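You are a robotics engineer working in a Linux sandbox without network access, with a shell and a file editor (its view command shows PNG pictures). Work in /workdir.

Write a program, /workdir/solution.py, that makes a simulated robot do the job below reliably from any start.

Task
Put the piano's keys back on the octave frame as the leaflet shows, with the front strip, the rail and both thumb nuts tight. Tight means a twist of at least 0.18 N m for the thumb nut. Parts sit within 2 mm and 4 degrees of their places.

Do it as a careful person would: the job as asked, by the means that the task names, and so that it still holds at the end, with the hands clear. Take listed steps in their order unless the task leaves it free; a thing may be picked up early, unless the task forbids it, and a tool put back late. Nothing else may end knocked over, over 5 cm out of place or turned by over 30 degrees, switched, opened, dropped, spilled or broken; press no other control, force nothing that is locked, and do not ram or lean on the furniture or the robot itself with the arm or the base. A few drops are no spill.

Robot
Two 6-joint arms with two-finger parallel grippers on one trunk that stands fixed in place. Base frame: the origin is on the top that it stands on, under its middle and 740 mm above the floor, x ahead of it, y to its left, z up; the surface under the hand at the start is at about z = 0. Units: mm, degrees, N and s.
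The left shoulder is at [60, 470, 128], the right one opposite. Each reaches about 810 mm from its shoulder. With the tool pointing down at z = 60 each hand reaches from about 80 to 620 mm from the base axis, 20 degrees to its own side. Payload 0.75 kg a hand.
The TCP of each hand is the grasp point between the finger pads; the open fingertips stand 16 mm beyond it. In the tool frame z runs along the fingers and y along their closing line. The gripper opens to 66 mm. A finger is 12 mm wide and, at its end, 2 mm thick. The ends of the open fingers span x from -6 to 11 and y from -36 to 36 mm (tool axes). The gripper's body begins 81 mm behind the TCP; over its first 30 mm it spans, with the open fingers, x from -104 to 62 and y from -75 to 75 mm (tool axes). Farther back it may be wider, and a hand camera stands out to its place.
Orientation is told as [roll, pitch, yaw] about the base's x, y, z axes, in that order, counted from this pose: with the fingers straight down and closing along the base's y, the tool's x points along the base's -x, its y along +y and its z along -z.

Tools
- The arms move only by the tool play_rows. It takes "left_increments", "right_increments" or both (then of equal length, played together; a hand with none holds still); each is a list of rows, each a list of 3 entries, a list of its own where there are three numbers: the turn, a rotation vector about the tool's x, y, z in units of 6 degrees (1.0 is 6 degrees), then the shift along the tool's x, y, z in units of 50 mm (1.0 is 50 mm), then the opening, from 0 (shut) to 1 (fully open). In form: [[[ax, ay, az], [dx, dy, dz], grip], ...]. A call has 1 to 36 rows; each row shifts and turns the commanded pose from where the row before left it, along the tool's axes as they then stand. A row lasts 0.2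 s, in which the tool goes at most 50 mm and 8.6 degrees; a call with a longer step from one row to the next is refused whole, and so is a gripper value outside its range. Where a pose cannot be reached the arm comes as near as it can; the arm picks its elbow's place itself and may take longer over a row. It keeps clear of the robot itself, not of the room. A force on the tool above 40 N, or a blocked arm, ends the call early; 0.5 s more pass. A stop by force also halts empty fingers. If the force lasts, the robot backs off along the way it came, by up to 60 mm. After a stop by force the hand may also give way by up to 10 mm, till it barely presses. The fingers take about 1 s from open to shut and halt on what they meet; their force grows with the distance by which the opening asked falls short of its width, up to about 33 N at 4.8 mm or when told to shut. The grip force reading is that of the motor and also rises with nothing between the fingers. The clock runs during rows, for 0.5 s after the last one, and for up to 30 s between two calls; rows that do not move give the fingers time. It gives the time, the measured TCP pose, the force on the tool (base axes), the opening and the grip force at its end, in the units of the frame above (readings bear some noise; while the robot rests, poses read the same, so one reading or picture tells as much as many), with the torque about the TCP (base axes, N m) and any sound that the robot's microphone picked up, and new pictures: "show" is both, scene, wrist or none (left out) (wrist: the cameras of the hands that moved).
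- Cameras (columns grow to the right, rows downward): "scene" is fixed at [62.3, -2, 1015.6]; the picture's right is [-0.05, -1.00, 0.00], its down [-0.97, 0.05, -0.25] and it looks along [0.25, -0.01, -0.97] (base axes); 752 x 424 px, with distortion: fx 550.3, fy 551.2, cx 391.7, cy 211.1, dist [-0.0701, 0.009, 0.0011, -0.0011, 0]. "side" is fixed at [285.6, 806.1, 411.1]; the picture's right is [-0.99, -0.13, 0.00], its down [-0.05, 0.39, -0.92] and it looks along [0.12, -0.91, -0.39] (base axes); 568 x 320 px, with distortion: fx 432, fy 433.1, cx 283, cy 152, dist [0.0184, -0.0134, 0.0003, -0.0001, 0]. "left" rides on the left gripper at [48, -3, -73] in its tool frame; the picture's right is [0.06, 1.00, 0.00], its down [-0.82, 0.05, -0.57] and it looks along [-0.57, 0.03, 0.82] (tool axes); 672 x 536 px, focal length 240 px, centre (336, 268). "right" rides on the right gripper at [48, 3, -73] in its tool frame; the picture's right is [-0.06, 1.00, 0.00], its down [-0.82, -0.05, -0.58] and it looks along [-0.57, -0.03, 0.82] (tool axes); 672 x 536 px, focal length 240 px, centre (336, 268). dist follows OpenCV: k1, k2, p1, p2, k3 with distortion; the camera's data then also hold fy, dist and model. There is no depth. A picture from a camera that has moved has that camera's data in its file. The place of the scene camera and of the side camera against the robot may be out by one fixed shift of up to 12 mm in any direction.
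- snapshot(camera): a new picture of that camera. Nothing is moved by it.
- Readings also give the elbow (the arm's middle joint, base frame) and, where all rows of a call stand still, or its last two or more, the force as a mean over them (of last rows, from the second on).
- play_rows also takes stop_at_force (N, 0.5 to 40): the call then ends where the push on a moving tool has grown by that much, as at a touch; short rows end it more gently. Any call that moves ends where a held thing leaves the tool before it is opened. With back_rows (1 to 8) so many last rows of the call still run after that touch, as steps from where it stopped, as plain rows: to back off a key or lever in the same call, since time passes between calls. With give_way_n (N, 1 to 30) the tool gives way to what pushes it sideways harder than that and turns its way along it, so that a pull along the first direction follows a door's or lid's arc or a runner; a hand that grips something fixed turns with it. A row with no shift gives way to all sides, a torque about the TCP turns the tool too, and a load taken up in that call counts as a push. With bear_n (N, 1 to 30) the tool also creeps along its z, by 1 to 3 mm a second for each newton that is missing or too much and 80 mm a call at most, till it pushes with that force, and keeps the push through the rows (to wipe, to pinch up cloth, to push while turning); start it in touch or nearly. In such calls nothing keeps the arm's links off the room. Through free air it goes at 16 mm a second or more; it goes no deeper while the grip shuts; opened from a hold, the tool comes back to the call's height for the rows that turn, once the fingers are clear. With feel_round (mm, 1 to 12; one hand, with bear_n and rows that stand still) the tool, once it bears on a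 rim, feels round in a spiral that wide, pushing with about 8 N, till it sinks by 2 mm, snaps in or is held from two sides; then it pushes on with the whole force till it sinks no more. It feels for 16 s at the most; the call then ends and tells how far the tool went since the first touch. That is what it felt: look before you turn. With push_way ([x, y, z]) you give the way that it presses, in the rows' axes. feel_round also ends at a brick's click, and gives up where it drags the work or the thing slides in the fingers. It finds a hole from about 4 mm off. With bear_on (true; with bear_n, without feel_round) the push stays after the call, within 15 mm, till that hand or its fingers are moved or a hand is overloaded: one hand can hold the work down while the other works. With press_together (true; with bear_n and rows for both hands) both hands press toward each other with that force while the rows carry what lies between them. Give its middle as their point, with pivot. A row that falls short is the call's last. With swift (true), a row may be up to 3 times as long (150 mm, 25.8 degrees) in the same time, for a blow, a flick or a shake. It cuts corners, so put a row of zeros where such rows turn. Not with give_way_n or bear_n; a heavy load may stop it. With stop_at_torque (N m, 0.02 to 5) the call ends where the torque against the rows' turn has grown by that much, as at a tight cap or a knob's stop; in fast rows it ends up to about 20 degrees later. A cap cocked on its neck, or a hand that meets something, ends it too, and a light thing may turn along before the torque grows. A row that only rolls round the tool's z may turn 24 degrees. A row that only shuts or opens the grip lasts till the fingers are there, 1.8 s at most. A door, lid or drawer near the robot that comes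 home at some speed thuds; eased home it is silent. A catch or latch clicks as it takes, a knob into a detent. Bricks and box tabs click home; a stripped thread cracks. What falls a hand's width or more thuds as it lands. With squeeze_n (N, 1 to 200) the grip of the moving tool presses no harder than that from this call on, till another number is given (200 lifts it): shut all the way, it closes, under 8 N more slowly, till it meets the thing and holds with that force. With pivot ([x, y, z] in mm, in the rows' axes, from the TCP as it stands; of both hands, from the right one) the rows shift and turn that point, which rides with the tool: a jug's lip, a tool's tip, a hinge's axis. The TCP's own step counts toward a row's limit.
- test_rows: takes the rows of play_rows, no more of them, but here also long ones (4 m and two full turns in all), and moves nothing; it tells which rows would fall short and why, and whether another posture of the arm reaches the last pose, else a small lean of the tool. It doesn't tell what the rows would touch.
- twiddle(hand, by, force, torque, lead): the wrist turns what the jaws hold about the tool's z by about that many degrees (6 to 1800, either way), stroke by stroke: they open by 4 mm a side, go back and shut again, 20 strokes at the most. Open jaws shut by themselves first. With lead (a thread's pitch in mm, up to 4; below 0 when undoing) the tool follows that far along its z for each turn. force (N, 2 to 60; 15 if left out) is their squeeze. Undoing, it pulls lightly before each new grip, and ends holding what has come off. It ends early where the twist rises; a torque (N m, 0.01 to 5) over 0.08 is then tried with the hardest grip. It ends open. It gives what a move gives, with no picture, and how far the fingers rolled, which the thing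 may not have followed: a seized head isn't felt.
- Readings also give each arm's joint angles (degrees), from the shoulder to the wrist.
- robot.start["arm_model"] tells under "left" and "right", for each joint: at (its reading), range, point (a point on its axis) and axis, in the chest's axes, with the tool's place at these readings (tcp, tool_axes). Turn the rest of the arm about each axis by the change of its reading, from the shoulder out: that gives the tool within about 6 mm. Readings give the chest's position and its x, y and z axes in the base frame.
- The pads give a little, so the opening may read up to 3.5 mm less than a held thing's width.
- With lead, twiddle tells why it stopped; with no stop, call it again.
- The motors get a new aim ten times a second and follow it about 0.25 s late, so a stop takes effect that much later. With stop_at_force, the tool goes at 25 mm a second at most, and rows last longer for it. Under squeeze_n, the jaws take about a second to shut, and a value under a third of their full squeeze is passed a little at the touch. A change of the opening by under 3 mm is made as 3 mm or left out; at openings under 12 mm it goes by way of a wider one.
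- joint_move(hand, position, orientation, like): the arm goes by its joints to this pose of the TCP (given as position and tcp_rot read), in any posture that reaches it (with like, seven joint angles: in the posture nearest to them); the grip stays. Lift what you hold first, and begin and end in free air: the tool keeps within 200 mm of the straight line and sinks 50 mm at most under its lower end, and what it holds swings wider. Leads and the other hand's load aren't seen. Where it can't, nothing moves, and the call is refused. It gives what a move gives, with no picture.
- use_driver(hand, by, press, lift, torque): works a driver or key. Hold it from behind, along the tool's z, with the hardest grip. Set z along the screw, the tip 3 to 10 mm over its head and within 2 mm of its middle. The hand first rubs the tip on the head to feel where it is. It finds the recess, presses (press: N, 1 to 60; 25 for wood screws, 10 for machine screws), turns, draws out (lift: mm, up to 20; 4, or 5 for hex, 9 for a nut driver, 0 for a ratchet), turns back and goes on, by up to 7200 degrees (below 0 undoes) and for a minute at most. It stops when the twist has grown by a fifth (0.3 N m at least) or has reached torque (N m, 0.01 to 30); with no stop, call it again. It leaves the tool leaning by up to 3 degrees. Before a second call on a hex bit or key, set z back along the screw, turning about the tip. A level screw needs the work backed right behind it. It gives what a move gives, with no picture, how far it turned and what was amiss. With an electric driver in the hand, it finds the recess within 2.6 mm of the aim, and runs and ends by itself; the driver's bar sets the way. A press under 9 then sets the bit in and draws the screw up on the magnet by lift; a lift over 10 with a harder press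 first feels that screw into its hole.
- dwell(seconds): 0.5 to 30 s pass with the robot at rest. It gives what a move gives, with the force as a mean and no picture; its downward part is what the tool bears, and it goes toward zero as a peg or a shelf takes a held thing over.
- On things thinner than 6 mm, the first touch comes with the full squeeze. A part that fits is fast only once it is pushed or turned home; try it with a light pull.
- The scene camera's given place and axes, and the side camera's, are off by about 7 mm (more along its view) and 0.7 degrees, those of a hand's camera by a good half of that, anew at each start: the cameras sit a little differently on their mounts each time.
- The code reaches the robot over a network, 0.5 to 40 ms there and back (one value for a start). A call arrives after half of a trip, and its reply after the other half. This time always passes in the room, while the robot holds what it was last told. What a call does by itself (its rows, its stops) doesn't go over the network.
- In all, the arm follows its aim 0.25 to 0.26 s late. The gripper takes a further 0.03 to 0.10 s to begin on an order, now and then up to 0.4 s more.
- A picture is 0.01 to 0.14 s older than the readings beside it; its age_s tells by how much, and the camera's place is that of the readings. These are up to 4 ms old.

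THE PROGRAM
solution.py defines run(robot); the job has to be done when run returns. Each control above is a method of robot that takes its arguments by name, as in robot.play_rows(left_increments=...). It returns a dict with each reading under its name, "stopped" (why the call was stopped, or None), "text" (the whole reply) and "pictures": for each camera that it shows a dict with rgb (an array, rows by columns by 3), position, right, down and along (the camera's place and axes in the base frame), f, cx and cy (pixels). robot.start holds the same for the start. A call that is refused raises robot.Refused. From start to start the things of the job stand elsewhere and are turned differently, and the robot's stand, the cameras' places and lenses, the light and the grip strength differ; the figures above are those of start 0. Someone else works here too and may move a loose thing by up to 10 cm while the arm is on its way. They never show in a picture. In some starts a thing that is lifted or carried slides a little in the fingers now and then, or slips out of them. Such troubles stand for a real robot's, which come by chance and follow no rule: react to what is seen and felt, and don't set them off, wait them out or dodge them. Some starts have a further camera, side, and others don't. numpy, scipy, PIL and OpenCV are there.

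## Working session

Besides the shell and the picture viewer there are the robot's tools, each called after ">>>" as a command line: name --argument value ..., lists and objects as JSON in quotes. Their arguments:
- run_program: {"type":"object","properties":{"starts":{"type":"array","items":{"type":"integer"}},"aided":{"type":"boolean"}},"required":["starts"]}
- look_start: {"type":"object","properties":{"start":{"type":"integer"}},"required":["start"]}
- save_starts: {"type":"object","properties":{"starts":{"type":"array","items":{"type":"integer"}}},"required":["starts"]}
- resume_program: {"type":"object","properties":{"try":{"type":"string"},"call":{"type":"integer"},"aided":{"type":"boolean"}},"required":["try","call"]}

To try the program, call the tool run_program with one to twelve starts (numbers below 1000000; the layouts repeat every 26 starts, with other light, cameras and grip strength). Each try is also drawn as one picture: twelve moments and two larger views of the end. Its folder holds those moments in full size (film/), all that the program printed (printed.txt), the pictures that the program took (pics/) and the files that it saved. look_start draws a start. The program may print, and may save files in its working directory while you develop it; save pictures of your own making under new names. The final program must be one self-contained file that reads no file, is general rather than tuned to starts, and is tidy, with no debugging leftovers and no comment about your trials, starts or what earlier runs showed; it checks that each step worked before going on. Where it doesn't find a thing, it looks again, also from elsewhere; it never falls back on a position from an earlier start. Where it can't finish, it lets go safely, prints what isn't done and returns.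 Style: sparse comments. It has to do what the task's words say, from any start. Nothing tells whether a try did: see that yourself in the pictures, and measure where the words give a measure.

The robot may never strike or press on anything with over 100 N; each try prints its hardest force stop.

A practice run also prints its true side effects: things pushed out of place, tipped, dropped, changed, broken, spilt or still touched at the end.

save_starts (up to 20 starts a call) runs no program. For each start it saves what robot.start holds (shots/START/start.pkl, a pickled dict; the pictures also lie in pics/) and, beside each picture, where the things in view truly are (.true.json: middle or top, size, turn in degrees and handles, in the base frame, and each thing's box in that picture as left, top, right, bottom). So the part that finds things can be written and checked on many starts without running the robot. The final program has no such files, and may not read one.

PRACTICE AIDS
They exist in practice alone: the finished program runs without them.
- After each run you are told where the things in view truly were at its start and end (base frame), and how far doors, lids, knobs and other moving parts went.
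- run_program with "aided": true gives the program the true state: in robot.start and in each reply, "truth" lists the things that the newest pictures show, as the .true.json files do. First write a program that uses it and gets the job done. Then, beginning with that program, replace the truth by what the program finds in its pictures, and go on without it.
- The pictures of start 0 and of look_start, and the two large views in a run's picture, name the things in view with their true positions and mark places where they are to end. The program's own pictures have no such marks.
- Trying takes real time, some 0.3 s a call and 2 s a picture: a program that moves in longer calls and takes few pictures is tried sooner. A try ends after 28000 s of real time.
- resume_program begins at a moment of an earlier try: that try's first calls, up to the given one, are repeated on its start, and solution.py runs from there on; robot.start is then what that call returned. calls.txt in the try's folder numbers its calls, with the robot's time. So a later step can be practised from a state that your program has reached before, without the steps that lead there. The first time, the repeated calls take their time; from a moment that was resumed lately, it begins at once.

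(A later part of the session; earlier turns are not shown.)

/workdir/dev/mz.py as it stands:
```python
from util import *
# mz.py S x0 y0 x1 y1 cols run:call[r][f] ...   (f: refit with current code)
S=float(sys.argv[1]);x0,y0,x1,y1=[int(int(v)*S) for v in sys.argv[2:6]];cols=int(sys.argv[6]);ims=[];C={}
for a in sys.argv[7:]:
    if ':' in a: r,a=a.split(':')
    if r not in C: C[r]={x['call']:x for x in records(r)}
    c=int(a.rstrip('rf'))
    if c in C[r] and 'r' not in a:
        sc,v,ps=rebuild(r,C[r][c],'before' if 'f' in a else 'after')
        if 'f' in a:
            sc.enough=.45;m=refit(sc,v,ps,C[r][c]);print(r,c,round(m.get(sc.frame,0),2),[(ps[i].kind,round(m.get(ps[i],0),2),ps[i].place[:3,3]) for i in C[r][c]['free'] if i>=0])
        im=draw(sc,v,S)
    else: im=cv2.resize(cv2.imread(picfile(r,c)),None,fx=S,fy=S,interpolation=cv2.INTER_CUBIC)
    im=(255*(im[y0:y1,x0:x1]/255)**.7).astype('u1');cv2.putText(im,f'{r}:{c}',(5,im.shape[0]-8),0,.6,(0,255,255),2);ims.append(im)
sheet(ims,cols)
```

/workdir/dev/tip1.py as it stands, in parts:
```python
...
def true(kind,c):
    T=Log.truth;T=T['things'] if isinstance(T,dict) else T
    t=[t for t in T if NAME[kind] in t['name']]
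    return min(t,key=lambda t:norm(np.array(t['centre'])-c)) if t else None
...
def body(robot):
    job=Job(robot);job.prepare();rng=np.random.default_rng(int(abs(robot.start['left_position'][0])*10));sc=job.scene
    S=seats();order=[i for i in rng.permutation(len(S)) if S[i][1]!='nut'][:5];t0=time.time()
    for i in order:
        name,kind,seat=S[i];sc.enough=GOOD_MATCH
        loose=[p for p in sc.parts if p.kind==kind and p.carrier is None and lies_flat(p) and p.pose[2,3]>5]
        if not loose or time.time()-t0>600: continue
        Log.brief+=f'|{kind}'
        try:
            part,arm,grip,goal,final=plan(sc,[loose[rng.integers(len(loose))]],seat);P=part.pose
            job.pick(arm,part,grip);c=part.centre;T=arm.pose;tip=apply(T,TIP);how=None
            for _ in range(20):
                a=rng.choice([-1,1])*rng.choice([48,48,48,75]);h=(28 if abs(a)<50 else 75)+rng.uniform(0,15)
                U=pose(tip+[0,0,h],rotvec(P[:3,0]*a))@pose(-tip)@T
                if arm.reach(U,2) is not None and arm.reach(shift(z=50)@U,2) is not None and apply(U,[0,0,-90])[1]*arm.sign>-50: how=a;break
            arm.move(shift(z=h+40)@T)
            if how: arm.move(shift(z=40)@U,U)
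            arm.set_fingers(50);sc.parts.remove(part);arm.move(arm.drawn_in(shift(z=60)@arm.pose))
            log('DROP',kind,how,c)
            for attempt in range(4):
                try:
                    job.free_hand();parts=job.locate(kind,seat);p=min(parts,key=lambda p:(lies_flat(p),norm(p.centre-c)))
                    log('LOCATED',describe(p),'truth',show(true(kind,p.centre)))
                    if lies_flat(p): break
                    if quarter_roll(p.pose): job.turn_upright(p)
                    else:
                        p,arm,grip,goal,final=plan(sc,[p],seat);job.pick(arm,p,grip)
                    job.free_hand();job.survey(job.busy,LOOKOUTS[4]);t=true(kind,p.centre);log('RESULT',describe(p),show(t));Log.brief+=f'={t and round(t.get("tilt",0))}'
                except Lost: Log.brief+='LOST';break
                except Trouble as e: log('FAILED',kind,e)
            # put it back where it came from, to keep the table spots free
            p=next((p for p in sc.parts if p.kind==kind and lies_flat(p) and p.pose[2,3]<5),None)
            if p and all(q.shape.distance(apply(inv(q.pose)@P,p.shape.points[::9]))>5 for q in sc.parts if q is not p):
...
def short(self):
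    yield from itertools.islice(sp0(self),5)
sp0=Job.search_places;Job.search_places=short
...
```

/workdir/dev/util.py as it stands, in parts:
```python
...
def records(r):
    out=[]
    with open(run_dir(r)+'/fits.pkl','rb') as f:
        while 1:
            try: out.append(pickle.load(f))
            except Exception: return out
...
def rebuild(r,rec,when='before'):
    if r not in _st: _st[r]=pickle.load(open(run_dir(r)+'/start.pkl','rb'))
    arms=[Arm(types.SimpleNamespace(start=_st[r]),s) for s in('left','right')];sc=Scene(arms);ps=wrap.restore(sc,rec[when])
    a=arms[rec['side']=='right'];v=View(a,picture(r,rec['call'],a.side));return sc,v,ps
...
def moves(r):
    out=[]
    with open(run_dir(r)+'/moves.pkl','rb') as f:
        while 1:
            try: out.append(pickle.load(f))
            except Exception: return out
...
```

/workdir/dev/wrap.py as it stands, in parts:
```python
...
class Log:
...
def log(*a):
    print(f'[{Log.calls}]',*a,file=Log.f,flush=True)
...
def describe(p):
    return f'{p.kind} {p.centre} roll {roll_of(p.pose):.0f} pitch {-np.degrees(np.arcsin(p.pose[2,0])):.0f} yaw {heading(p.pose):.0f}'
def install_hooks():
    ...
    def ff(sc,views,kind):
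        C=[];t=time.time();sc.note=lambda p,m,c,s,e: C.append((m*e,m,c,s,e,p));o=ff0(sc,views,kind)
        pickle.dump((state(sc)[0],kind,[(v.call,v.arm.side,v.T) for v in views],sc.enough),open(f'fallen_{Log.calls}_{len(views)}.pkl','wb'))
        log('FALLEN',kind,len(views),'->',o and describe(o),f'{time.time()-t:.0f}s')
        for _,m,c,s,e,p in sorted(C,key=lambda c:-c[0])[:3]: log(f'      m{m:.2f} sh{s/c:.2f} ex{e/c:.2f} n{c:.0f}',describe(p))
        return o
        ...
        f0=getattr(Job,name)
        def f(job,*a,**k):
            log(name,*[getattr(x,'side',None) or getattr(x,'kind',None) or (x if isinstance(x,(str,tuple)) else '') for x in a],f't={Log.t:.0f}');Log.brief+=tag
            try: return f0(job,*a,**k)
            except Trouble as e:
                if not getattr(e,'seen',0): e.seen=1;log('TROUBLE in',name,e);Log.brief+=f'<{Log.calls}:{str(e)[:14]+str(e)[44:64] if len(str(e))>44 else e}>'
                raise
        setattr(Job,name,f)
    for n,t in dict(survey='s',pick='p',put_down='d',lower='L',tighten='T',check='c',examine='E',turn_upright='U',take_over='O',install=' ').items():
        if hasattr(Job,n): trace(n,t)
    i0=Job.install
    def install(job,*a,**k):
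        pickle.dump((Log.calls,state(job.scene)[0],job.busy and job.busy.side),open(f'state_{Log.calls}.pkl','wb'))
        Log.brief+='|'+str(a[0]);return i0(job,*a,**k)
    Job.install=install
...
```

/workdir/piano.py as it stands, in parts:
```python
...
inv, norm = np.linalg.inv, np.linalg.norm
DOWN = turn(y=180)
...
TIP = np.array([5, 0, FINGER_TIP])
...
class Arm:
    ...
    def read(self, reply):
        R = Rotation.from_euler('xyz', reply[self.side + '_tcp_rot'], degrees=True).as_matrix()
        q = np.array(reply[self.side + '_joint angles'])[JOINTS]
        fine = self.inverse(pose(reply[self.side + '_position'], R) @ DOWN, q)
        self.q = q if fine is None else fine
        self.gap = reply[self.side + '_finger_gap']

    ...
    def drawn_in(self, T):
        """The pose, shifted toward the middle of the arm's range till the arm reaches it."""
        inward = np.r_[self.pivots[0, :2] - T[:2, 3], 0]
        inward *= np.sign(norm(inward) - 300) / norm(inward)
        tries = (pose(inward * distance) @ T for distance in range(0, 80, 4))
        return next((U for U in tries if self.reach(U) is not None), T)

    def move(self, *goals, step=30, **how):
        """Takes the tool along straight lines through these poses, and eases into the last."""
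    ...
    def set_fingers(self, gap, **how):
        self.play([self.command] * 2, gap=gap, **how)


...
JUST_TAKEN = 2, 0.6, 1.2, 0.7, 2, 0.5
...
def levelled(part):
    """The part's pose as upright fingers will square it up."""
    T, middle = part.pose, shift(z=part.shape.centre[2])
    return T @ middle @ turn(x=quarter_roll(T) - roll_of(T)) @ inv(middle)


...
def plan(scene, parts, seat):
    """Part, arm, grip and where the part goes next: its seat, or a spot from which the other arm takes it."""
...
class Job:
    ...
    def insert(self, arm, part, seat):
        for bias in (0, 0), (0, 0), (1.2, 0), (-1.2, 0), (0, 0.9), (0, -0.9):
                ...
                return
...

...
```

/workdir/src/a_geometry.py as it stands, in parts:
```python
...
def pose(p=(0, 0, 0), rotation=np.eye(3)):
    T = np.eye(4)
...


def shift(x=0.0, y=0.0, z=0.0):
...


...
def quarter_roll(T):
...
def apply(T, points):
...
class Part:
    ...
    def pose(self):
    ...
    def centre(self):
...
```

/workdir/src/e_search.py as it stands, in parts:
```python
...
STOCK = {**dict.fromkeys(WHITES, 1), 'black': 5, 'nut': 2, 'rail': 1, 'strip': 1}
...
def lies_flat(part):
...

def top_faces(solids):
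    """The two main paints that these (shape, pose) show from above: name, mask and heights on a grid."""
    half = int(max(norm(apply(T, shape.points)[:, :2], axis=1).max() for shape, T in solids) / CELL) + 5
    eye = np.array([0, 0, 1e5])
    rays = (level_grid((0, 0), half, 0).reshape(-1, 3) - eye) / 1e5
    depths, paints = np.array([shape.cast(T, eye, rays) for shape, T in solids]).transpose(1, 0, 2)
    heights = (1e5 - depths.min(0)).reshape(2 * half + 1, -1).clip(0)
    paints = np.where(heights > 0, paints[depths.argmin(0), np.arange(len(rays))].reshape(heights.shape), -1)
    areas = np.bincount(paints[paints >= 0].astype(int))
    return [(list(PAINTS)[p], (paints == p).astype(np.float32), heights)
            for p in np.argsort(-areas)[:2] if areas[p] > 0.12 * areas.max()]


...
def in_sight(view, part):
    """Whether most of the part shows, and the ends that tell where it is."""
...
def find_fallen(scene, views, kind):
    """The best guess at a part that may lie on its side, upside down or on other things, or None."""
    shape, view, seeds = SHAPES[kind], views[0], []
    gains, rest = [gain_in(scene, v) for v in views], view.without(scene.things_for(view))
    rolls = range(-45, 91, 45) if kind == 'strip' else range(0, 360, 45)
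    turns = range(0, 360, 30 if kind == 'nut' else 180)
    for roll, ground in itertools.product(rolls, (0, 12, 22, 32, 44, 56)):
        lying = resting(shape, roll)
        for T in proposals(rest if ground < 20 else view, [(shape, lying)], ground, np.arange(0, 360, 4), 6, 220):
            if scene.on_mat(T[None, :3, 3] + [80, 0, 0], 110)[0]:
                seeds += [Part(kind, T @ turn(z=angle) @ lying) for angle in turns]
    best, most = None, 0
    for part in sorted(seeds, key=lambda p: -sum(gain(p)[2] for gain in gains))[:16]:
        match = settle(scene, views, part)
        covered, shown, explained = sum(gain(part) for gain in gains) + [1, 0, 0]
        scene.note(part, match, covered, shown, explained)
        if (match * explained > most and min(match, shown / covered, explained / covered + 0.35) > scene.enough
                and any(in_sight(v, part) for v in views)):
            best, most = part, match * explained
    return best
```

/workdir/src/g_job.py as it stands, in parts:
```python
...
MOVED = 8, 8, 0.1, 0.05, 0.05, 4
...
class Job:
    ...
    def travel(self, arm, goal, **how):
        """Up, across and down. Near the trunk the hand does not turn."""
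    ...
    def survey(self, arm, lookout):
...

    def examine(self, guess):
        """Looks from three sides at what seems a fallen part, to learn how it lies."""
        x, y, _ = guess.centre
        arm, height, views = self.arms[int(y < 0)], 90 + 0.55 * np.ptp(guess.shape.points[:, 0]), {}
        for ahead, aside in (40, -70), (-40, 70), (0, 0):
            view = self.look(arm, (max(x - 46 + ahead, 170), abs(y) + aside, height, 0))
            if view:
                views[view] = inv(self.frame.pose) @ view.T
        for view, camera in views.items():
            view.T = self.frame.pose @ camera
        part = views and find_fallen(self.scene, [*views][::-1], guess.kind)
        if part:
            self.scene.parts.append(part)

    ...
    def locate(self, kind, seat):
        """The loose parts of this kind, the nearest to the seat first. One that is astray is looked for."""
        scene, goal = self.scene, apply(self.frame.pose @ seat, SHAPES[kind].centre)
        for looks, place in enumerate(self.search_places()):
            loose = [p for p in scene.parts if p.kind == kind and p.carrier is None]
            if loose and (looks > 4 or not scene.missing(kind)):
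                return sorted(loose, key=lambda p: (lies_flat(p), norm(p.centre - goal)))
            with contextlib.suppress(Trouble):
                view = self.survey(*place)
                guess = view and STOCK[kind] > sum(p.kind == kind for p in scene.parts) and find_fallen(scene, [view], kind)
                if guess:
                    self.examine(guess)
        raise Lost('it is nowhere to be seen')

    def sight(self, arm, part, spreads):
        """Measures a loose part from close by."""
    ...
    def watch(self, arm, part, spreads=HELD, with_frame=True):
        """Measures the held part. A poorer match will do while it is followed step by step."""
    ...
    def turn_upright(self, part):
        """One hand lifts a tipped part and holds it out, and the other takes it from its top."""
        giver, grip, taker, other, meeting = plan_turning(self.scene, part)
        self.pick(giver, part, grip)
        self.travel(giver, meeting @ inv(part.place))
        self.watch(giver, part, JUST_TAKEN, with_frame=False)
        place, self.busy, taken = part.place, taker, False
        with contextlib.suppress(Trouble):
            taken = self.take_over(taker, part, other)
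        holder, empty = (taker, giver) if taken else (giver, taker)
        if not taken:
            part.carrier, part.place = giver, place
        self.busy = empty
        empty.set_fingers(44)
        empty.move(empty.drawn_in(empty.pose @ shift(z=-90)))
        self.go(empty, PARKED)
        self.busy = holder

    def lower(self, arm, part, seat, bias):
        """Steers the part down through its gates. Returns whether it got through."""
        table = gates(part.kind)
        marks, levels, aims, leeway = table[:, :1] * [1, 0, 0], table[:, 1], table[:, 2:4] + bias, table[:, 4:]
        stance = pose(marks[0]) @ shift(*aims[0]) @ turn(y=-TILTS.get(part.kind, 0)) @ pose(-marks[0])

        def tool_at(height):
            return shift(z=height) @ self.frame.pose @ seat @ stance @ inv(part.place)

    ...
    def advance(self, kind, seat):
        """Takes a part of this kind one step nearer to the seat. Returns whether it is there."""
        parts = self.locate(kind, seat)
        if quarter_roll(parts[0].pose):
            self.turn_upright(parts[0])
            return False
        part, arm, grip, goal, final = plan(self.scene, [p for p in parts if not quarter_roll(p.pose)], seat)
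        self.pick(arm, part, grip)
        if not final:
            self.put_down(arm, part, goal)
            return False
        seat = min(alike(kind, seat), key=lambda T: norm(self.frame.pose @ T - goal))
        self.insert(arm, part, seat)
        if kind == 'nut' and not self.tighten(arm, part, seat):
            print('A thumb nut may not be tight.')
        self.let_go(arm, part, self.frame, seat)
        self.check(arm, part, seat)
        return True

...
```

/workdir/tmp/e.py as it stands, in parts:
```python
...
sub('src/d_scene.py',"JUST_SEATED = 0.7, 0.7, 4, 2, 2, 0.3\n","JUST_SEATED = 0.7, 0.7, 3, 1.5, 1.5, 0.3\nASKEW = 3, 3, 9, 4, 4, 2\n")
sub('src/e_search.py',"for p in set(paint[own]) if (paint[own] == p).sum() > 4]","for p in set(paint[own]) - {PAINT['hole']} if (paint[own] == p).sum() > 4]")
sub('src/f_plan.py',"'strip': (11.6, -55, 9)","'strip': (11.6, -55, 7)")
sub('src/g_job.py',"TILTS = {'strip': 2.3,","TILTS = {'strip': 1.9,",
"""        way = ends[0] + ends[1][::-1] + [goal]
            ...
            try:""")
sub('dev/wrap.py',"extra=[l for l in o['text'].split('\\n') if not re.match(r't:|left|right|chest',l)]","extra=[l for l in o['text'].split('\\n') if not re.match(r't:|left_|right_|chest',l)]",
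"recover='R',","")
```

```bash
cd /workdir; python - <<'P'
def sub(f,a,b,n=1):
    s=open(f).read();assert s.count(a)>=1,(f,a);open(f,'w').write(s.replace(a,b,n))
f='src/e_search.py'
sub(f,"""        if (match * explained > most and min(match, shown / covered, explained / covered + 0.35) > scene.enough
                and any(in_sight(v, part) for v in views)):""","""        if (match * explained > most and match > scene.enough and shown > 0.45 * covered
                and explained > 0.15 * covered and any(in_sight(v, part) for v in views)):""")
sub(f,'''def top_faces(''','''def tipped(part):
    return part.pose[2, 2] < 0.85 if part.kind == 'nut' else quarter_roll(part.pose) != 0


def top_faces(''')
f='src/g_job.py'
sub(f,"""        self.watch(giver, part, JUST_TAKEN, with_frame=False)
""","")
sub(f,"""    def lower(self""",'''    def stroke_over(self, nut):
        """Brushes the top of a nut that lies on its rim, so that it falls onto its hub."""
        arm, way = self.arms[int(nut.centre[1] < 0)], nut.pose[:3, 2] * [1, 1, 0]
        self.travel(arm, arm.drawn_in(pose(nut.centre + [0, 0, 55]) @ DOWN), gap=40)
        self.sight(arm, nut, MOVED)
        self.scene.parts.remove(nut)
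        first, last = (pose(nut.centre + [0, 0, 8] + d * way / norm(way)) @ DOWN @ pose(-TIP) for d in (24, -22))
        arm.move(shift(z=30) @ first, first, step=10, gap=0)
        arm.move(last, shift(z=40) @ last, step=6)

    def lower(self''')
sub(f,"""        if quarter_roll(parts[0].pose):
            self.turn_upright(parts[0])
            return False
        part, arm, grip, goal, final = plan(self.scene, [p for p in parts if not quarter_roll(p.pose)], seat)
""","""        if tipped(parts[0]):
            (self.stroke_over if kind == 'nut' else self.turn_upright)(parts[0])
            return False
        part, arm, grip, goal, final = plan(self.scene, [p for p in parts if not tipped(p)], seat)
""")
sub(f,"""                view = self.survey(*place)
                guess = view and STOCK[kind] > sum(p.kind == kind for p in scene.parts) and find_fallen(scene, [view], kind)
                if guess:
                    self.examine(guess)
""","""                view = self.survey(*place)
                if view and STOCK[kind] > sum(p.kind == kind for p in scene.parts):
                    self.examine(view, kind)
""")
sub(f,'''    def examine(self, guess):
        """Looks from three sides at what seems a fallen part, to learn how it lies."""
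        x, y, _ = guess.centre
''','''    def examine(self, view, kind):
        """If the view seems to show a fallen part, looks at that from three sides to learn how it lies."""
        guess = find_fallen(self.scene, [view], kind)
        if guess is None:
            return
        x, y, _ = guess.centre
''')
sub(f,"[*views][::-1], guess.kind)","[*views][::-1], kind)")
f='dev/wrap.py'
sub(f,"examine='E',","stroke_over='K',")
sub(f,"        log('FALLEN',","        Log.brief+='E'*(len(views)>1);log('FALLEN',")
f='dev/tip1.py'
sub(f,"order=[i for i in rng.permutation(len(S)) if S[i][1]!='nut'][:5]","order=list(rng.permutation([12,13,14,15,int(rng.integers(7)),int(rng.integers(7)),7]))")
sub(f,">600",">900")
sub(f,"rng.choice([48,48,48,75])","rng.choice([48,75,75] if kind!='nut' else [45,60,80])")
sub(f,"arm.set_fingers(50);","arm.set_fingers(arm.gap+16);")
sub(f,"if quarter_roll(p.pose): job.turn_upright(p)","if tipped(p) and kind=='nut': job.stroke_over(p);continue\n                    if tipped(p): job.turn_upright(p)")
sub(f,"islice(sp0(self),5)","islice(sp0(self),7)")
sub(f,"if lies_flat(p): break","if lies_flat(p): t=true(kind,p.centre);Log.brief+=f'~{t and round(t.get(\"tilt\",0))}';break")
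sub(f,"range(4):\n                try","range(5):\n                try")
P
./build.sh; cp dev/tip1.py solution.py
```

```text
(no output)
```

>>> run_program --starts '[10,13,26,27,29,39,52,55]' --aided true

```text
start 10: the program ran to its end; ended at 400 s after 174 calls; force stops 0; side effects: none; picture: runs/032_start10/film.png
truly, at the start (base frame, mm): octave frame middle [294.0, 91.0, 48.0], turned -93.0 degrees; red-dot key middle [331.0, 404.0, 22.0], turned -93.0 degrees; black piano key middle [297.0, -168.0, 28.0], turned -93.0 degrees; orange-dot key middle [302.0, -70.0, 22.0], turned -93.0 degrees; black piano key middle [294.0, -210.0, 28.0], turned -93.0 degrees; yellow-dot key middle [324.0, 305.0, 22.0], turned -93.0 degrees; green-dot key middle [299.0, -120.0, 22.0], turned -93.0 degrees; black piano key middle [292.0, -252.0, 28.0], turned -93.0 degrees; blue-dot key middle [334.0, 454.0, 22.0], turned -93.0 degrees; black piano key middle [417.0, -161.0, 28.0], turned -3.0 degrees; purple-dot key middle [321.0, 255.0, 22.0], turned -93.0 degrees; black piano key middle [459.0, -163.0, 28.0], turned -3.0 degrees; pink-dot key middle [327.0, 354.0, 22.0], turned -93.0 degrees; front strip middle [477.0, 345.0, 25.0], turned -93.0 degrees; key rail middle [461.0, 81.0, 19.0], turned -93.0 degrees; thumb nut middle [205.0, 397.0, 21.0], turned -93.0 degrees
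truly, at the end (base frame, mm): octave frame middle [294.0, 91.0, 48.0], turned -93.0 degrees; red-dot key middle [331.0, 404.0, 22.0], turned -93.0 degrees; black piano key middle [297.0, -168.0, 28.0], turned -93.0 degrees; orange-dot key middle [305.0, -53.0, 22.0], turned -99.0 degrees; black piano key middle [294.0, -210.0, 28.0], turned -93.0 degrees; yellow-dot key middle [324.0, 305.0, 22.0], turned -93.0 degrees; green-dot key middle [299.0, -120.0, 22.0], turned -93.0 degrees; black piano key middle [290.0, -259.0, 28.0], turned -94.0 degrees; blue-dot key middle [336.0, 462.0, 22.0], turned -91.0 degrees; black piano key middle [417.0, -161.0, 28.0], turned -3.0 degrees; purple-dot key middle [321.0, 255.0, 22.0], turned -93.0 degrees; black piano key middle [458.0, -163.0, 28.0], turned -3.0 degrees; pink-dot key middle [327.0, 354.0, 22.0], turned -93.0 degrees; front strip middle [475.0, 348.0, 25.0], turned -93.0 degrees; key rail middle [469.0, 84.0, 19.0], turned -91.0 degrees; thumb nut middle [205.0, 397.0, 21.0], turned -93.0 degrees
|nutps~0|Dps~0|strippsEUpOds=179~179pd|Gps~0|railps~0|blackps~0|nutps~0 calls 174 t 400 real 568

start 13: the program ran to its end; ended at 348 s after 170 calls; force stops 0; side effects: none; picture: runs/032_start13/film.png
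truly, at the start (base frame, mm): octave frame middle [266.0, 24.0, 48.0], turned -96.0 degrees; red-dot key middle [316.0, 336.0, 22.0], turned -96.0 degrees; black piano key middle [259.0, -235.0, 28.0], turned -96.0 degrees; orange-dot key middle [268.0, -137.0, 22.0], turned -96.0 degrees; black piano key middle [255.0, -276.0, 28.0], turned -96.0 degrees; yellow-dot key middle [306.0, 236.0, 22.0], turned -96.0 degrees; green-dot key middle [263.0, -187.0, 22.0], turned -96.0 degrees; black piano key middle [251.0, -318.0, 28.0], turned -96.0 degrees; blue-dot key middle [321.0, 385.0, 22.0], turned -96.0 degrees; black piano key middle [379.0, -233.0, 28.0], turned -6.0 degrees; purple-dot key middle [301.0, 186.0, 22.0], turned -96.0 degrees; black piano key middle [421.0, -237.0, 28.0], turned -6.0 degrees; pink-dot key middle [311.0, 286.0, 22.0], turned -96.0 degrees; front strip middle [460.0, 271.0, 25.0], turned -96.0 degrees; key rail middle [433.0, 7.0, 19.0], turned -96.0 degrees; thumb nut middle [190.0, 333.0, 21.0], turned -96.0 degrees
truly, at the end (base frame, mm): octave frame middle [266.0, 24.0, 48.0], turned -96.0 degrees; red-dot key middle [316.0, 336.0, 22.0], turned -96.0 degrees; black piano key middle [259.0, -235.0, 28.0], turned -96.0 degrees; orange-dot key middle [268.0, -137.0, 22.0], turned -96.0 degrees; black piano key middle [255.0, -276.0, 28.0], turned -96.0 degrees; yellow-dot key middle [306.0, 236.0, 22.0], turned -96.0 degrees; green-dot key middle [263.0, -187.0, 22.0], turned -96.0 degrees; black piano key middle [251.0, -318.0, 28.0], turned -96.0 degrees; blue-dot key middle [321.0, 385.0, 22.0], turned -96.0 degrees; black piano key middle [369.0, -232.0, 28.0], turned -6.0 degrees; purple-dot key middle [303.0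, 183.0, 22.0], turned -96.0 degrees; black piano key middle [421.0, -237.0, 28.0], turned -6.0 degrees; pink-dot key middle [311.0, 288.0, 22.0], turned -93.0 degrees; front strip middle [460.0, 271.0, 25.0], turned 84.0 degrees; key rail middle [441.0, 11.0, 19.0], turned -97.0 degrees; thumb nut middle [190.0, 338.0, 21.0], turned -101.0 degrees
|nutps~0|strippsEUpOds=180~180pd|Aps~0|blackps~0|nutps~0|Bps~0|railps~0 calls 170 t 348 real 527

start 26: the program ran to its end; ended at 510 s after 215 calls; force stops 0; side effects: none; picture: runs/032_start26/film.png
truly, at the start (base frame, mm): octave frame middle [302.0, -35.0, 48.0], turned -89.0 degrees; red-dot key middle [313.0, 281.0, 22.0], turned -89.0 degrees; black piano key middle [327.0, -292.0, 28.0], turned -89.0 degrees; orange-dot key middle [324.0, -194.0, 22.0], turned -89.0 degrees; black piano key middle [328.0, -334.0, 28.0], turned -89.0 degrees; yellow-dot key middle [315.0, 181.0, 22.0], turned -89.0 degrees; green-dot key middle [325.0, -244.0, 22.0], turned -89.0 degrees; black piano key middle [329.0, -376.0, 28.0], turned -89.0 degrees; blue-dot key middle [311.0, 331.0, 22.0], turned -89.0 degrees; black piano key middle [446.0, -275.0, 28.0], turned 1.0 degrees; purple-dot key middle [316.0, 131.0, 22.0], turned -89.0 degrees; black piano key middle [488.0, -274.0, 28.0], turned 1.0 degrees; pink-dot key middle [314.0, 231.0, 22.0], turned -89.0 degrees; front strip middle [464.0, 234.0, 25.0], turned -89.0 degrees; key rail middle [470.0, -31.0, 19.0], turned -89.0 degrees; thumb nut middle [188.0, 263.0, 21.0], turned -89.0 degrees
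truly, at the end (base frame, mm): octave frame middle [302.0, -35.0, 48.0], turned -89.0 degrees; red-dot key middle [313.0, 281.0, 22.0], turned -89.0 degrees; black piano key middle [327.0, -292.0, 28.0], turned -89.0 degrees; orange-dot key middle [324.0, -194.0, 22.0], turned -89.0 degrees; black piano key middle [328.0, -334.0, 28.0], turned -89.0 degrees; yellow-dot key middle [315.0, 181.0, 22.0], turned -89.0 degrees; green-dot key middle [325.0, -244.0, 22.0], turned -89.0 degrees; black piano key middle [328.0, -362.0, 28.0], turned -85.0 degrees; blue-dot key middle [144.0, 72.0, 10.0], turned 0.0 degrees; black piano key middle [446.0, -275.0, 28.0], turned 1.0 degrees; purple-dot key middle [316.0, 131.0, 22.0], turned -89.0 degrees; black piano key middle [488.0, -274.0, 28.0], turned 1.0 degrees; pink-dot key middle [314.0, 230.0, 22.0], turned -87.0 degrees; front strip middle [461.0, 238.0, 25.0], turned 92.0 degrees; key rail middle [482.0, -47.0, 19.0], turned -84.0 degrees; thumb nut middle [186.0, 256.0, 21.0], turned -86.0 degrees
|blackps~0|Bps~0|railps~0|GpsEUpOds=0~0p<118:it is not where it was>|nutps~0|strippsEUpOds=180~180pd|nutps~0 calls 215 t 510 real 707

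start 27: the program ran to its end; ended at 633 s after 304 calls; force stops 0; side effects: none; picture: runs/032_start27/film.png
truly, at the start (base frame, mm): octave frame middle [302.0, -30.0, 48.0], turned -93.0 degrees; red-dot key middle [338.0, 284.0, 22.0], turned -93.0 degrees; black piano key middle [307.0, -288.0, 28.0], turned -93.0 degrees; orange-dot key middle [311.0, -190.0, 22.0], turned -93.0 degrees; black piano key middle [304.0, -330.0, 28.0], turned -93.0 degrees; yellow-dot key middle [332.0, 184.0, 22.0], turned -93.0 degrees; green-dot key middle [309.0, -240.0, 22.0], turned -93.0 degrees; black piano key middle [302.0, -372.0, 28.0], turned -93.0 degrees; blue-dot key middle [341.0, 334.0, 22.0], turned -93.0 degrees; black piano key middle [426.0, -281.0, 28.0], turned -3.0 degrees; purple-dot key middle [330.0, 134.0, 22.0], turned -93.0 degrees; black piano key middle [468.0, -283.0, 28.0], turned -3.0 degrees; pink-dot key middle [335.0, 234.0, 22.0], turned -93.0 degrees; front strip middle [485.0, 226.0, 25.0], turned -93.0 degrees; key rail middle [470.0, -39.0, 19.0], turned -93.0 degrees; thumb nut middle [212.0, 276.0, 21.0], turned -93.0 degrees
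truly, at the end (base frame, mm): octave frame middle [303.0, -29.0, 48.0], turned -93.0 degrees; red-dot key middle [338.0, 284.0, 22.0], turned -93.0 degrees; black piano key middle [307.0, -288.0, 28.0], turned -93.0 degrees; orange-dot key middle [314.0, -191.0, 22.0], turned -93.0 degrees; black piano key middle [305.0, -330.0, 28.0], turned -93.0 degrees; yellow-dot key middle [331.0, 181.0, 22.0], turned -94.0 degrees; green-dot key middle [309.0, -240.0, 22.0], turned -93.0 degrees; black piano key middle [302.0, -372.0, 28.0], turned -93.0 degrees; blue-dot key middle [341.0, 334.0, 22.0], turned -93.0 degrees; black piano key middle [444.0, -283.0, 28.0], turned -2.0 degrees; purple-dot key middle [330.0, 135.0, 22.0], turned -93.0 degrees; black piano key middle [468.0, -283.0, 28.0], turned -3.0 degrees; pink-dot key middle [336.0, 234.0, 22.0], turned -93.0 degrees; front strip middle [482.0, 223.0, 25.0], turned 86.0 degrees; key rail middle [490.0, -60.0, 19.0], turned -90.0 degrees; thumb nut middle [212.0, 276.0, 21.0], turned -93.0 degrees
|DpsEUp<72:the fingers do not get round it>Up<107:the fingers do not get round it>UpOds=0~0pd|blackps~0|nutpsEsssEs~0|nutp<211:it is not where it was>|railps~0|Eps~0|strippsEUpOds=180~180pd calls 304 t 633 real 1049

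start 29: the program ran to its end; ended at 597 s after 260 calls; force stops 0; side effects: none; picture: runs/032_start29/film.png
truly, at the start (base frame, mm): octave frame middle [311.0, 25.0, 48.0], turned -91.0 degrees; red-dot key middle [334.0, 339.0, 22.0], turned -91.0 degrees; black piano key middle [326.0, -233.0, 28.0], turned -91.0 degrees; orange-dot key middle [326.0, -135.0, 22.0], turned -91.0 degrees; black piano key middle [325.0, -275.0, 28.0], turned -91.0 degrees; yellow-dot key middle [332.0, 239.0, 22.0], turned -91.0 degrees; green-dot key middle [325.0, -185.0, 22.0], turned -91.0 degrees; black piano key middle [324.0, -317.0, 28.0], turned -91.0 degrees; blue-dot key middle [335.0, 389.0, 22.0], turned -91.0 degrees; black piano key middle [445.0, -221.0, 28.0], turned -1.0 degrees; purple-dot key middle [332.0, 189.0, 22.0], turned -91.0 degrees; black piano key middle [487.0, -222.0, 28.0], turned -1.0 degrees; pink-dot key middle [333.0, 289.0, 22.0], turned -91.0 degrees; front strip middle [483.0, 287.0, 25.0], turned -91.0 degrees; key rail middle [479.0, 22.0, 19.0], turned -91.0 degrees; thumb nut middle [198.0, 339.0, 21.0], turned -131.0 degrees
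truly, at the end (base frame, mm): octave frame middle [311.0, 25.0, 48.0], turned -91.0 degrees; red-dot key middle [334.0, 339.0, 22.0], turned -91.0 degrees; black piano key middle [326.0, -233.0, 28.0], turned -91.0 degrees; orange-dot key middle [326.0, -135.0, 22.0], turned -91.0 degrees; black piano key middle [325.0, -275.0, 28.0], turned -91.0 degrees; yellow-dot key middle [333.0, 240.0, 22.0], turned -92.0 degrees; green-dot key middle [325.0, -185.0, 22.0], turned -91.0 degrees; black piano key middle [324.0, -317.0, 28.0], turned -91.0 degrees; blue-dot key middle [335.0, 389.0, 22.0], turned -91.0 degrees; black piano key middle [445.0, -221.0, 28.0], turned -1.0 degrees; purple-dot key middle [330.0, 192.0, 22.0], turned -89.0 degrees; black piano key middle [496.0, -223.0, 28.0], turned -3.0 degrees; pink-dot key middle [333.0, 289.0, 22.0], turned -91.0 degrees; front strip middle [482.0, 285.0, 25.0], turned -91.0 degrees; key rail middle [479.0, 21.0, 19.0], turned -91.0 degrees; thumb nut middle [152.0, 357.0, 9.0], turned -58.0 degrees
|Apsssss~0|ApsEssssUpOds=0sssss~0pd|blackps~0|nutps~180|railpd|nutps~180|strippsEUpOds=178~178pd calls 260 t 597 real 870

start 39: the program ran to its end; ended at 563 s after 335 calls; force stops 0; side effects: none; picture: runs/032_start39/film.png
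truly, at the start (base frame, mm): octave frame middle [266.0, 24.0, 48.0], turned -96.0 degrees; red-dot key middle [316.0, 336.0, 22.0], turned -96.0 degrees; black piano key middle [259.0, -235.0, 28.0], turned -96.0 degrees; orange-dot key middle [268.0, -137.0, 22.0], turned -96.0 degrees; black piano key middle [255.0, -276.0, 28.0], turned -96.0 degrees; yellow-dot key middle [306.0, 236.0, 22.0], turned -96.0 degrees; green-dot key middle [263.0, -187.0, 22.0], turned -96.0 degrees; black piano key middle [251.0, -318.0, 28.0], turned -96.0 degrees; blue-dot key middle [321.0, 385.0, 22.0], turned -96.0 degrees; black piano key middle [379.0, -233.0, 28.0], turned -6.0 degrees; purple-dot key middle [301.0, 186.0, 22.0], turned -96.0 degrees; black piano key middle [421.0, -237.0, 28.0], turned -6.0 degrees; pink-dot key middle [311.0, 286.0, 22.0], turned -96.0 degrees; front strip middle [460.0, 271.0, 25.0], turned -96.0 degrees; key rail middle [433.0, 7.0, 19.0], turned -96.0 degrees; thumb nut middle [190.0, 333.0, 21.0], turned -96.0 degrees
truly, at the end (base frame, mm): octave frame middle [267.0, 24.0, 48.0], turned -96.0 degrees; red-dot key middle [317.0, 335.0, 22.0], turned -96.0 degrees; black piano key middle [259.0, -232.0, 28.0], turned -96.0 degrees; orange-dot key middle [269.0, -137.0, 22.0], turned -96.0 degrees; black piano key middle [255.0, -277.0, 28.0], turned -96.0 degrees; yellow-dot key middle [311.0, 235.0, 22.0], turned -96.0 degrees; green-dot key middle [263.0, -187.0, 22.0], turned -96.0 degrees; black piano key middle [251.0, -318.0, 28.0], turned -96.0 degrees; blue-dot key middle [320.0, 375.0, 22.0], turned -99.0 degrees; black piano key middle [379.0, -233.0, 28.0], turned -6.0 degrees; purple-dot key middle [301.0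, 186.0, 22.0], turned -96.0 degrees; black piano key middle [421.0, -237.0, 28.0], turned -6.0 degrees; pink-dot key middle [312.0, 286.0, 22.0], turned -96.0 degrees; front strip middle [506.0, 266.0, 12.0], turned -96.0 degrees; key rail middle [434.0, 7.0, 19.0], turned -96.0 degrees; thumb nut middle [202.0, 340.0, 25.0], turned -21.0 degrees
|Gps~0|nutps~0|blackpsEUpOds=0~0pd|strippsEUp<167:the fingers do not get round it>Up<202:the fingers do not get round it>Up<237:the fingers do not get round it>Up<272:the fingers do not get round it>Up<307:the fingers do not get round it>|nutpsEsss~90 calls 335 t 563 real 1042

start 52: the program ran to its end; ended at 776 s after 232 calls; force stops 0; side effects: none; picture: runs/032_start52/film.png
truly, at the start (base frame, mm): octave frame middle [302.0, -34.0, 48.0], turned -89.0 degrees; red-dot key middle [312.0, 281.0, 22.0], turned -89.0 degrees; black piano key middle [327.0, -292.0, 28.0], turned -89.0 degrees; orange-dot key middle [324.0, -194.0, 22.0], turned -89.0 degrees; black piano key middle [328.0, -334.0, 28.0], turned -89.0 degrees; yellow-dot key middle [315.0, 181.0, 22.0], turned -89.0 degrees; green-dot key middle [325.0, -244.0, 22.0], turned -89.0 degrees; black piano key middle [329.0, -376.0, 28.0], turned -89.0 degrees; blue-dot key middle [311.0, 331.0, 22.0], turned -89.0 degrees; black piano key middle [446.0, -275.0, 28.0], turned 1.0 degrees; purple-dot key middle [316.0, 131.0, 22.0], turned -89.0 degrees; black piano key middle [488.0, -274.0, 28.0], turned 1.0 degrees; pink-dot key middle [314.0, 231.0, 22.0], turned -89.0 degrees; front strip middle [464.0, 234.0, 25.0], turned -89.0 degrees; key rail middle [470.0, -30.0, 19.0], turned -89.0 degrees; thumb nut middle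 [188.0, 263.0, 21.0], turned -89.0 degrees
truly, at the end (base frame, mm): octave frame middle [302.0, -34.0, 48.0], turned -89.0 degrees; red-dot key middle [342.0, 287.0, 22.0], turned -88.0 degrees; black piano key middle [327.0, -280.0, 18.0], turned 88.0 degrees; orange-dot key middle [324.0, -194.0, 22.0], turned -89.0 degrees; black piano key middle [328.0, -334.0, 28.0], turned -89.0 degrees; yellow-dot key middle [315.0, 181.0, 22.0], turned -89.0 degrees; green-dot key middle [325.0, -244.0, 22.0], turned -89.0 degrees; black piano key middle [329.0, -376.0, 28.0], turned -89.0 degrees; blue-dot key middle [311.0, 331.0, 22.0], turned -89.0 degrees; black piano key middle [446.0, -275.0, 28.0], turned 1.0 degrees; purple-dot key middle [317.0, 133.0, 22.0], turned -89.0 degrees; black piano key middle [488.0, -274.0, 28.0], turned 1.0 degrees; pink-dot key middle [314.0, 226.0, 22.0], turned -86.0 degrees; front strip middle [463.0, 237.0, 25.0], turned 91.0 degrees; key rail middle [523.0, -55.0, 7.0], turned -87.0 degrees; thumb nut middle [215.0, 251.0, 25.0], turned 18.0 degrees
|Apd|nutpsEsssE~90|railpsss~180p<92:it is not where it was>|strippsEUpOds=0~0pd|Cp<159:it is not where it was>|blackpsEUp<183:it is not where it was>sEUp<195:it is not where it was>sEUp<207:it is not where it was>sEUp<219:it is not where it was>sEUp<231:it is not where it was> calls 232 t 776 real 1218

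start 55: the program ran to its end; ended at 975 s after 274 calls; force stops 0; side effects: none; picture: runs/032_start55/film.png
truly, at the start (base frame, mm): octave frame middle [311.0, 25.0, 48.0], turned -91.0 degrees; red-dot key middle [334.0, 339.0, 22.0], turned -91.0 degrees; black piano key middle [326.0, -233.0, 28.0], turned -91.0 degrees; orange-dot key middle [326.0, -135.0, 22.0], turned -91.0 degrees; black piano key middle [325.0, -275.0, 28.0], turned -91.0 degrees; yellow-dot key middle [332.0, 239.0, 22.0], turned -91.0 degrees; green-dot key middle [325.0, -185.0, 22.0], turned -91.0 degrees; black piano key middle [324.0, -317.0, 28.0], turned -91.0 degrees; blue-dot key middle [335.0, 389.0, 22.0], turned -91.0 degrees; black piano key middle [445.0, -221.0, 28.0], turned -1.0 degrees; purple-dot key middle [332.0, 189.0, 22.0], turned -91.0 degrees; black piano key middle [487.0, -222.0, 28.0], turned -1.0 degrees; pink-dot key middle [333.0, 289.0, 22.0], turned -91.0 degrees; front strip middle [483.0, 287.0, 25.0], turned -91.0 degrees; key rail middle [479.0, 22.0, 19.0], turned -91.0 degrees; thumb nut middle [198.0, 339.0, 21.0], turned -131.0 degrees
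truly, at the end (base frame, mm): octave frame middle [311.0, 25.0, 48.0], turned -91.0 degrees; red-dot key middle [334.0, 339.0, 22.0], turned -91.0 degrees; black piano key middle [326.0, -233.0, 28.0], turned -91.0 degrees; orange-dot key middle [326.0, -135.0, 22.0], turned -91.0 degrees; black piano key middle [325.0, -275.0, 28.0], turned -91.0 degrees; yellow-dot key middle [333.0, 239.0, 22.0], turned -91.0 degrees; green-dot key middle [326.0, -187.0, 22.0], turned -91.0 degrees; black piano key middle [324.0, -317.0, 28.0], turned -91.0 degrees; blue-dot key middle [335.0, 389.0, 22.0], turned -91.0 degrees; black piano key middle [464.0, -221.0, 28.0], turned 2.0 degrees; purple-dot key middle [332.0, 189.0, 22.0], turned -91.0 degrees; black piano key middle [487.0, -222.0, 28.0], turned -1.0 degrees; pink-dot key middle [333.0, 289.0, 22.0], turned -91.0 degrees; front strip middle [483.0, 287.0, 25.0], turned -91.0 degrees; key rail middle [482.0, 21.0, 19.0], turned -91.0 degrees; thumb nut middle [201.0, 308.0, 25.0], turned 26.0 degrees
|FpsEUpOds=0~0pd|nutpsEsssEssE~90|railpd|blackps~0|nutpsEsssEsK<200:it is not where it was>sEsssEssEK<236:it is not where it was>sEsssEssEsLOST calls 274 t 975 real 1542
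```

```bash
cd /workdir; cat > dev/lt.sh <<'P'
#!/bin/sh
# lt.sh run_start from to [grep -v pattern]
grep -v "joints allow\|survey\|TROUBLE${4:+\\|$4}" /workdir/runs/$(echo $1 | sed 's/_/_start/')/log.txt | awk -F'[][]' -v a=$2 -v b=$3 '/^\[/ && $2>=a && $2<=b' | sed 's/ off \[[^]]*\]//; s/  */ /g; s/\[ /[/g; s/.size.: [^]]*\],//; s/| fr.*//; s/ F \[.*//; s/\.0\([], ]\)/\1/g; s/roll/r/; s/pitch/p/; s/yaw/y/' | cut -c1-150
P
chmod +x dev/lt.sh; dev/lt.sh 032_27 30 52 " m0"; echo; dev/lt.sh 032_39 126 150 " m0"; echo;  dev/lt.sh 032_52 168 196
```

```text
[31] fit r fr 0.97 [281.7 -209.7 233.6]
[31] FALLEN D 1 -> D [311.4 -163.7 22.8] r -90 p 3 y -3 15s
[33] fit r fr 0.91 [303.6 -94.9 199.4]
[35] fit r fr 0.95 [223.9 -233 200.7]
[37] fit r fr 0.95 [267.4 -165.4 203.2]
[37] FALLEN D 3 -> D [311 -164.3 21.9] r -90 p 2 y -3 21s
[37] LOCATED D [311 -164.3 21.9] r -90 p 2 y -3 truth {'centre': [316, -161, 22],  'yaw': -3, 'tilt': 90}
[37] turn_upright D t=95
[37] pick right D t=95
[39] fit r fr 0.96 D 0.94 [285.1 -162.1 94.8]
[41] fit r fr 0.91 D 0.87 [283.9 -164.8 64.4]
[43] fit r fr 0.77 D 0.91 [282.1 -161.6 41.7]
[45] fit r fr 0.77 D 0.86 [282.1 -161.5 41.6]
[47] fit r fr 0.76 D 0.86 [282.1 -161.6 41.6]
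[49] fit r fr 0.71 D 0.78 [282.1 -161.6 41.5]
[52] fit r fr 0.88 D 0.88 [281.1 -162.9 61.8]

[126] fit l fr 0.00 [442.9 319.4 239]
[126] FALLEN strip 1 -> strip [512.8 257.3 12.2] r -51 p -1 y 84 6s
[128] fit l fr 0.00 [508 185.6 207.3]
[130] fit l fr 0.75 [423.9 328.9 196.6]
[132] fit l fr 0.97 [464.4 258.2 203.4]
[132] FALLEN strip 3 -> strip [515.4 256.9 7.4] r -53 p -1 y 83 8s
[132] LOCATED strip [515.4 256.9 7.4] r -53 p -1 y 83 truth {'centre': [506, 266, 13],  'yaw': -97, 'tilt': 126}
[132] turn_upright strip t=315
[132] pick left strip t=315
[134] fit l fr 0.00 strip 0.95 [507.8 208.3 76.5]
[136] fit l fr 0.00 strip 0.88 [507.1 207.6 41.9]
[138] fit l fr 0.00 strip 0.84 [506.8 208.2 25.1]
[140] fit l fr 0.00 strip 0.87 [506.7 208.4 25.1]
[142] fit l fr 0.00 strip 0.85 [506.7 208.5 25.2]
[144] fit l fr 0.00 strip 0.83 [506.7 208.5 25.2]
[147] fit l fr 0.00 strip 0.90 [506.6 207.6 40.2]
[149] fit l fr 0.00 strip 0.85 [506.9 209 25.3]

[171] DROP black 75 [324.9 -292 27.6]
[173] fit r fr 0.96 [291.1 -308.3 243.4]
[173] FALLEN black 1 -> black [324 -279.7 22.8] r -94 p 3 y 6 18s
[173] m0.99 sh0.95 ex0.88 n836 black [324 -279.7 22.8] r -94 p 3 y 6
[173] m0.99 sh0.97 ex0.89 n821 black [324 -278.9 22.1] r -87 p 2 y 6
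[173] m0.98 sh0.96 ex0.88 n839 black [323.5 -279.3 26.4] r -88 p 5 y 6
[175] fit r fr 0.96 [318.5 -209.8 172.6]
[177] fit r fr 0.97 [238.8 -346.9 174.4]
[179] fit r fr 0.93 [275.7 -279.8 168.9]
[179] FALLEN black 3 -> black [324.9 -279.5 17.2] r -95 p -0 y 5 22s
[179] m0.95 sh0.94 ex0.85 n3100 black [324.9 -279.5 17.2] r -95 p -0 y 5
[179] m0.95 sh0.94 ex0.85 n3101 black [324.9 -279.5 17.3] r -96 p -0 y 5
[179] m0.95 sh0.93 ex0.85 n3101 black [324.9 -280.1 16.9] r -102 p -0 y 5
[179] LOCATED black [324.9 -279.5 17.2] r -95 p -0 y 5 truth {'centre': [327, -280, 18],  'yaw': 88, 'tilt': 90}
[179] turn_upright black t=521
[179] pick right black t=521
[181] fit r fr 0.73 black 0.72 [333.4 -277.7 88.2]
[183] fit r fr 0.00 black 0.57 [333.5 -279.9 55.5]
[183] fit r fr 0.00 black 0.47 [333.5 -279.9 55.4]
[183] FAILED black it is not where it was
[185] fit r fr 0.96 [312 -281.2 237.4]
[185] FALLEN black 1 -> black [323.4 -279.4 25.1] r -96 p 5 y 6 21s
[185] m0.99 sh0.94 ex0.86 n1012 black [323.4 -279.4 25.1] r -96 p 5 y 6
[185] m0.99 sh0.95 ex0.86 n1008 black [323.4 -279 25.6] r -92 p 5 y 5
[185] m0.98 sh0.95 ex0.85 n1017 black [323.5 -278.7 26] r -88 p 5 y 5
[187] fit r fr 0.96 [319.5 -208.1 173.3]
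[189] fit r fr 0.98 [239.1 -348.3 174.5]
[191] fit r fr 0.92 [277.7 -279 171]
[191] FALLEN black 3 -> black [324.9 -279.6 16.8] r -96 p -0 y 5 22s
[191] m0.95 sh0.94 ex0.86 n3100 black [324.9 -279.6 16.8] r -96 p -0 y 5
[191] m0.95 sh0.94 ex0.85 n3102 black [324.9 -279.6 17] r -96 p -0 y 5
[191] m0.94 sh0.94 ex0.86 n3099 black [324.9 -279.7 16.8] r -96 p -0 y 5
[191] LOCATED black [324.9 -279.6 16.8] r -96 p -0 y 5 truth {'centre': [327, -280, 18],  'yaw': 88, 'tilt': 90}
[191] turn_upright black t=580
[191] pick right black t=580
[193] fit r fr 0.69 black 0.74 [332.7 -279.2 87.4]
[195] fit r fr 0.00 black 0.50 [332.6 -280.5 55.7]
[195] fit r fr 0.00 black 0.47 [332.6 -280.5 55.7]
[195] FAILED black it is not where it was
```

```bash
cd /workdir; python dev/mz.py 1.0 150 0 520 400 4 032_27:43 032_27:49 032_39:138 032_39:144 032_52:179 032_52:181 032_52:183 032_52:183r; python - <<'P'
import sys;sys.path.insert(0,'/workdir/dev')
from util import *
for r,cs in (('032_27',(43,45,47,49)),('032_39',(138,140,142,144))):
    R={x['call']:x for x in records(r)}
    for c in cs:
        sc,v,ps=rebuild(r,R[c],'after');p=ps[list(R[c]['free'])[0]];tip=apply(v.arm.pose,TIP)
        print(r,c,'tip',tip,'in part',apply(inv(levelled(p)),tip),'gap',v.arm.gap,wrap.describe(p))
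    for m in moves(r):
        if cs[0]-1<=m[0]<=cs[-1]: print(m[0],m[-1])
P
```

```text
032_27 43 tip [ 276.69 -161.31   25.82] in part [-118.83   -2.89   10.91] gap 35.4 D [ 309.72 -164.11   21.89] roll -90 pitch 2 yaw -3
032_27 45 tip [ 276.72 -161.21   25.78] in part [-118.66   -2.84   10.91] gap 35.2 D [ 309.57 -164.00   21.91] roll -90 pitch 2 yaw -3
032_27 47 tip [ 276.73 -161.27   25.70] in part [-118.45   -2.75   10.91] gap 35.2 D [ 309.38 -164.05   21.92] roll -90 pitch 2 yaw -3
032_27 49 tip [ 276.70 -161.19   25.66] in part [-118.71   -2.70   10.92] gap 35.0 D [ 309.61 -163.97   21.93] roll -90 pitch 2 yaw -3
42 [ 0.70 -0.80 11.70]
44 [-0.60 -2.40 15.70]
46 [-2.10 -3.30 17.90]
48 [-1.70 -2.40 22.00]
032_39 138 tip [506.20 203.60   9.03] in part [-55.23  -2.66  12.48] gap 42.2 strip [512.70 258.49   7.40] roll -53 pitch -1 yaw 83
032_39 140 tip [506.11 203.78   9.02] in part [-55.23  -2.63  12.34] gap 42.5 strip [512.48 258.68   7.40] roll -53 pitch -1 yaw 83
032_39 142 tip [506.16 203.81   9.09] in part [-55.23  -2.70  12.24] gap 42.5 strip [512.42 258.73   7.40] roll -53 pitch -1 yaw 83
032_39 144 tip [506.14 203.81   9.13] in part [-55.24  -2.74  12.22] gap 42.5 strip [512.35 258.75   7.41] roll -53 pitch -1 yaw 83
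137 [ 1.50 -1.50  8.40]
139 [ 2.50 -1.20 13.10]
141 [ 0.00 -0.30 16.40]
143 [-0.10 -0.10 19.00]
```

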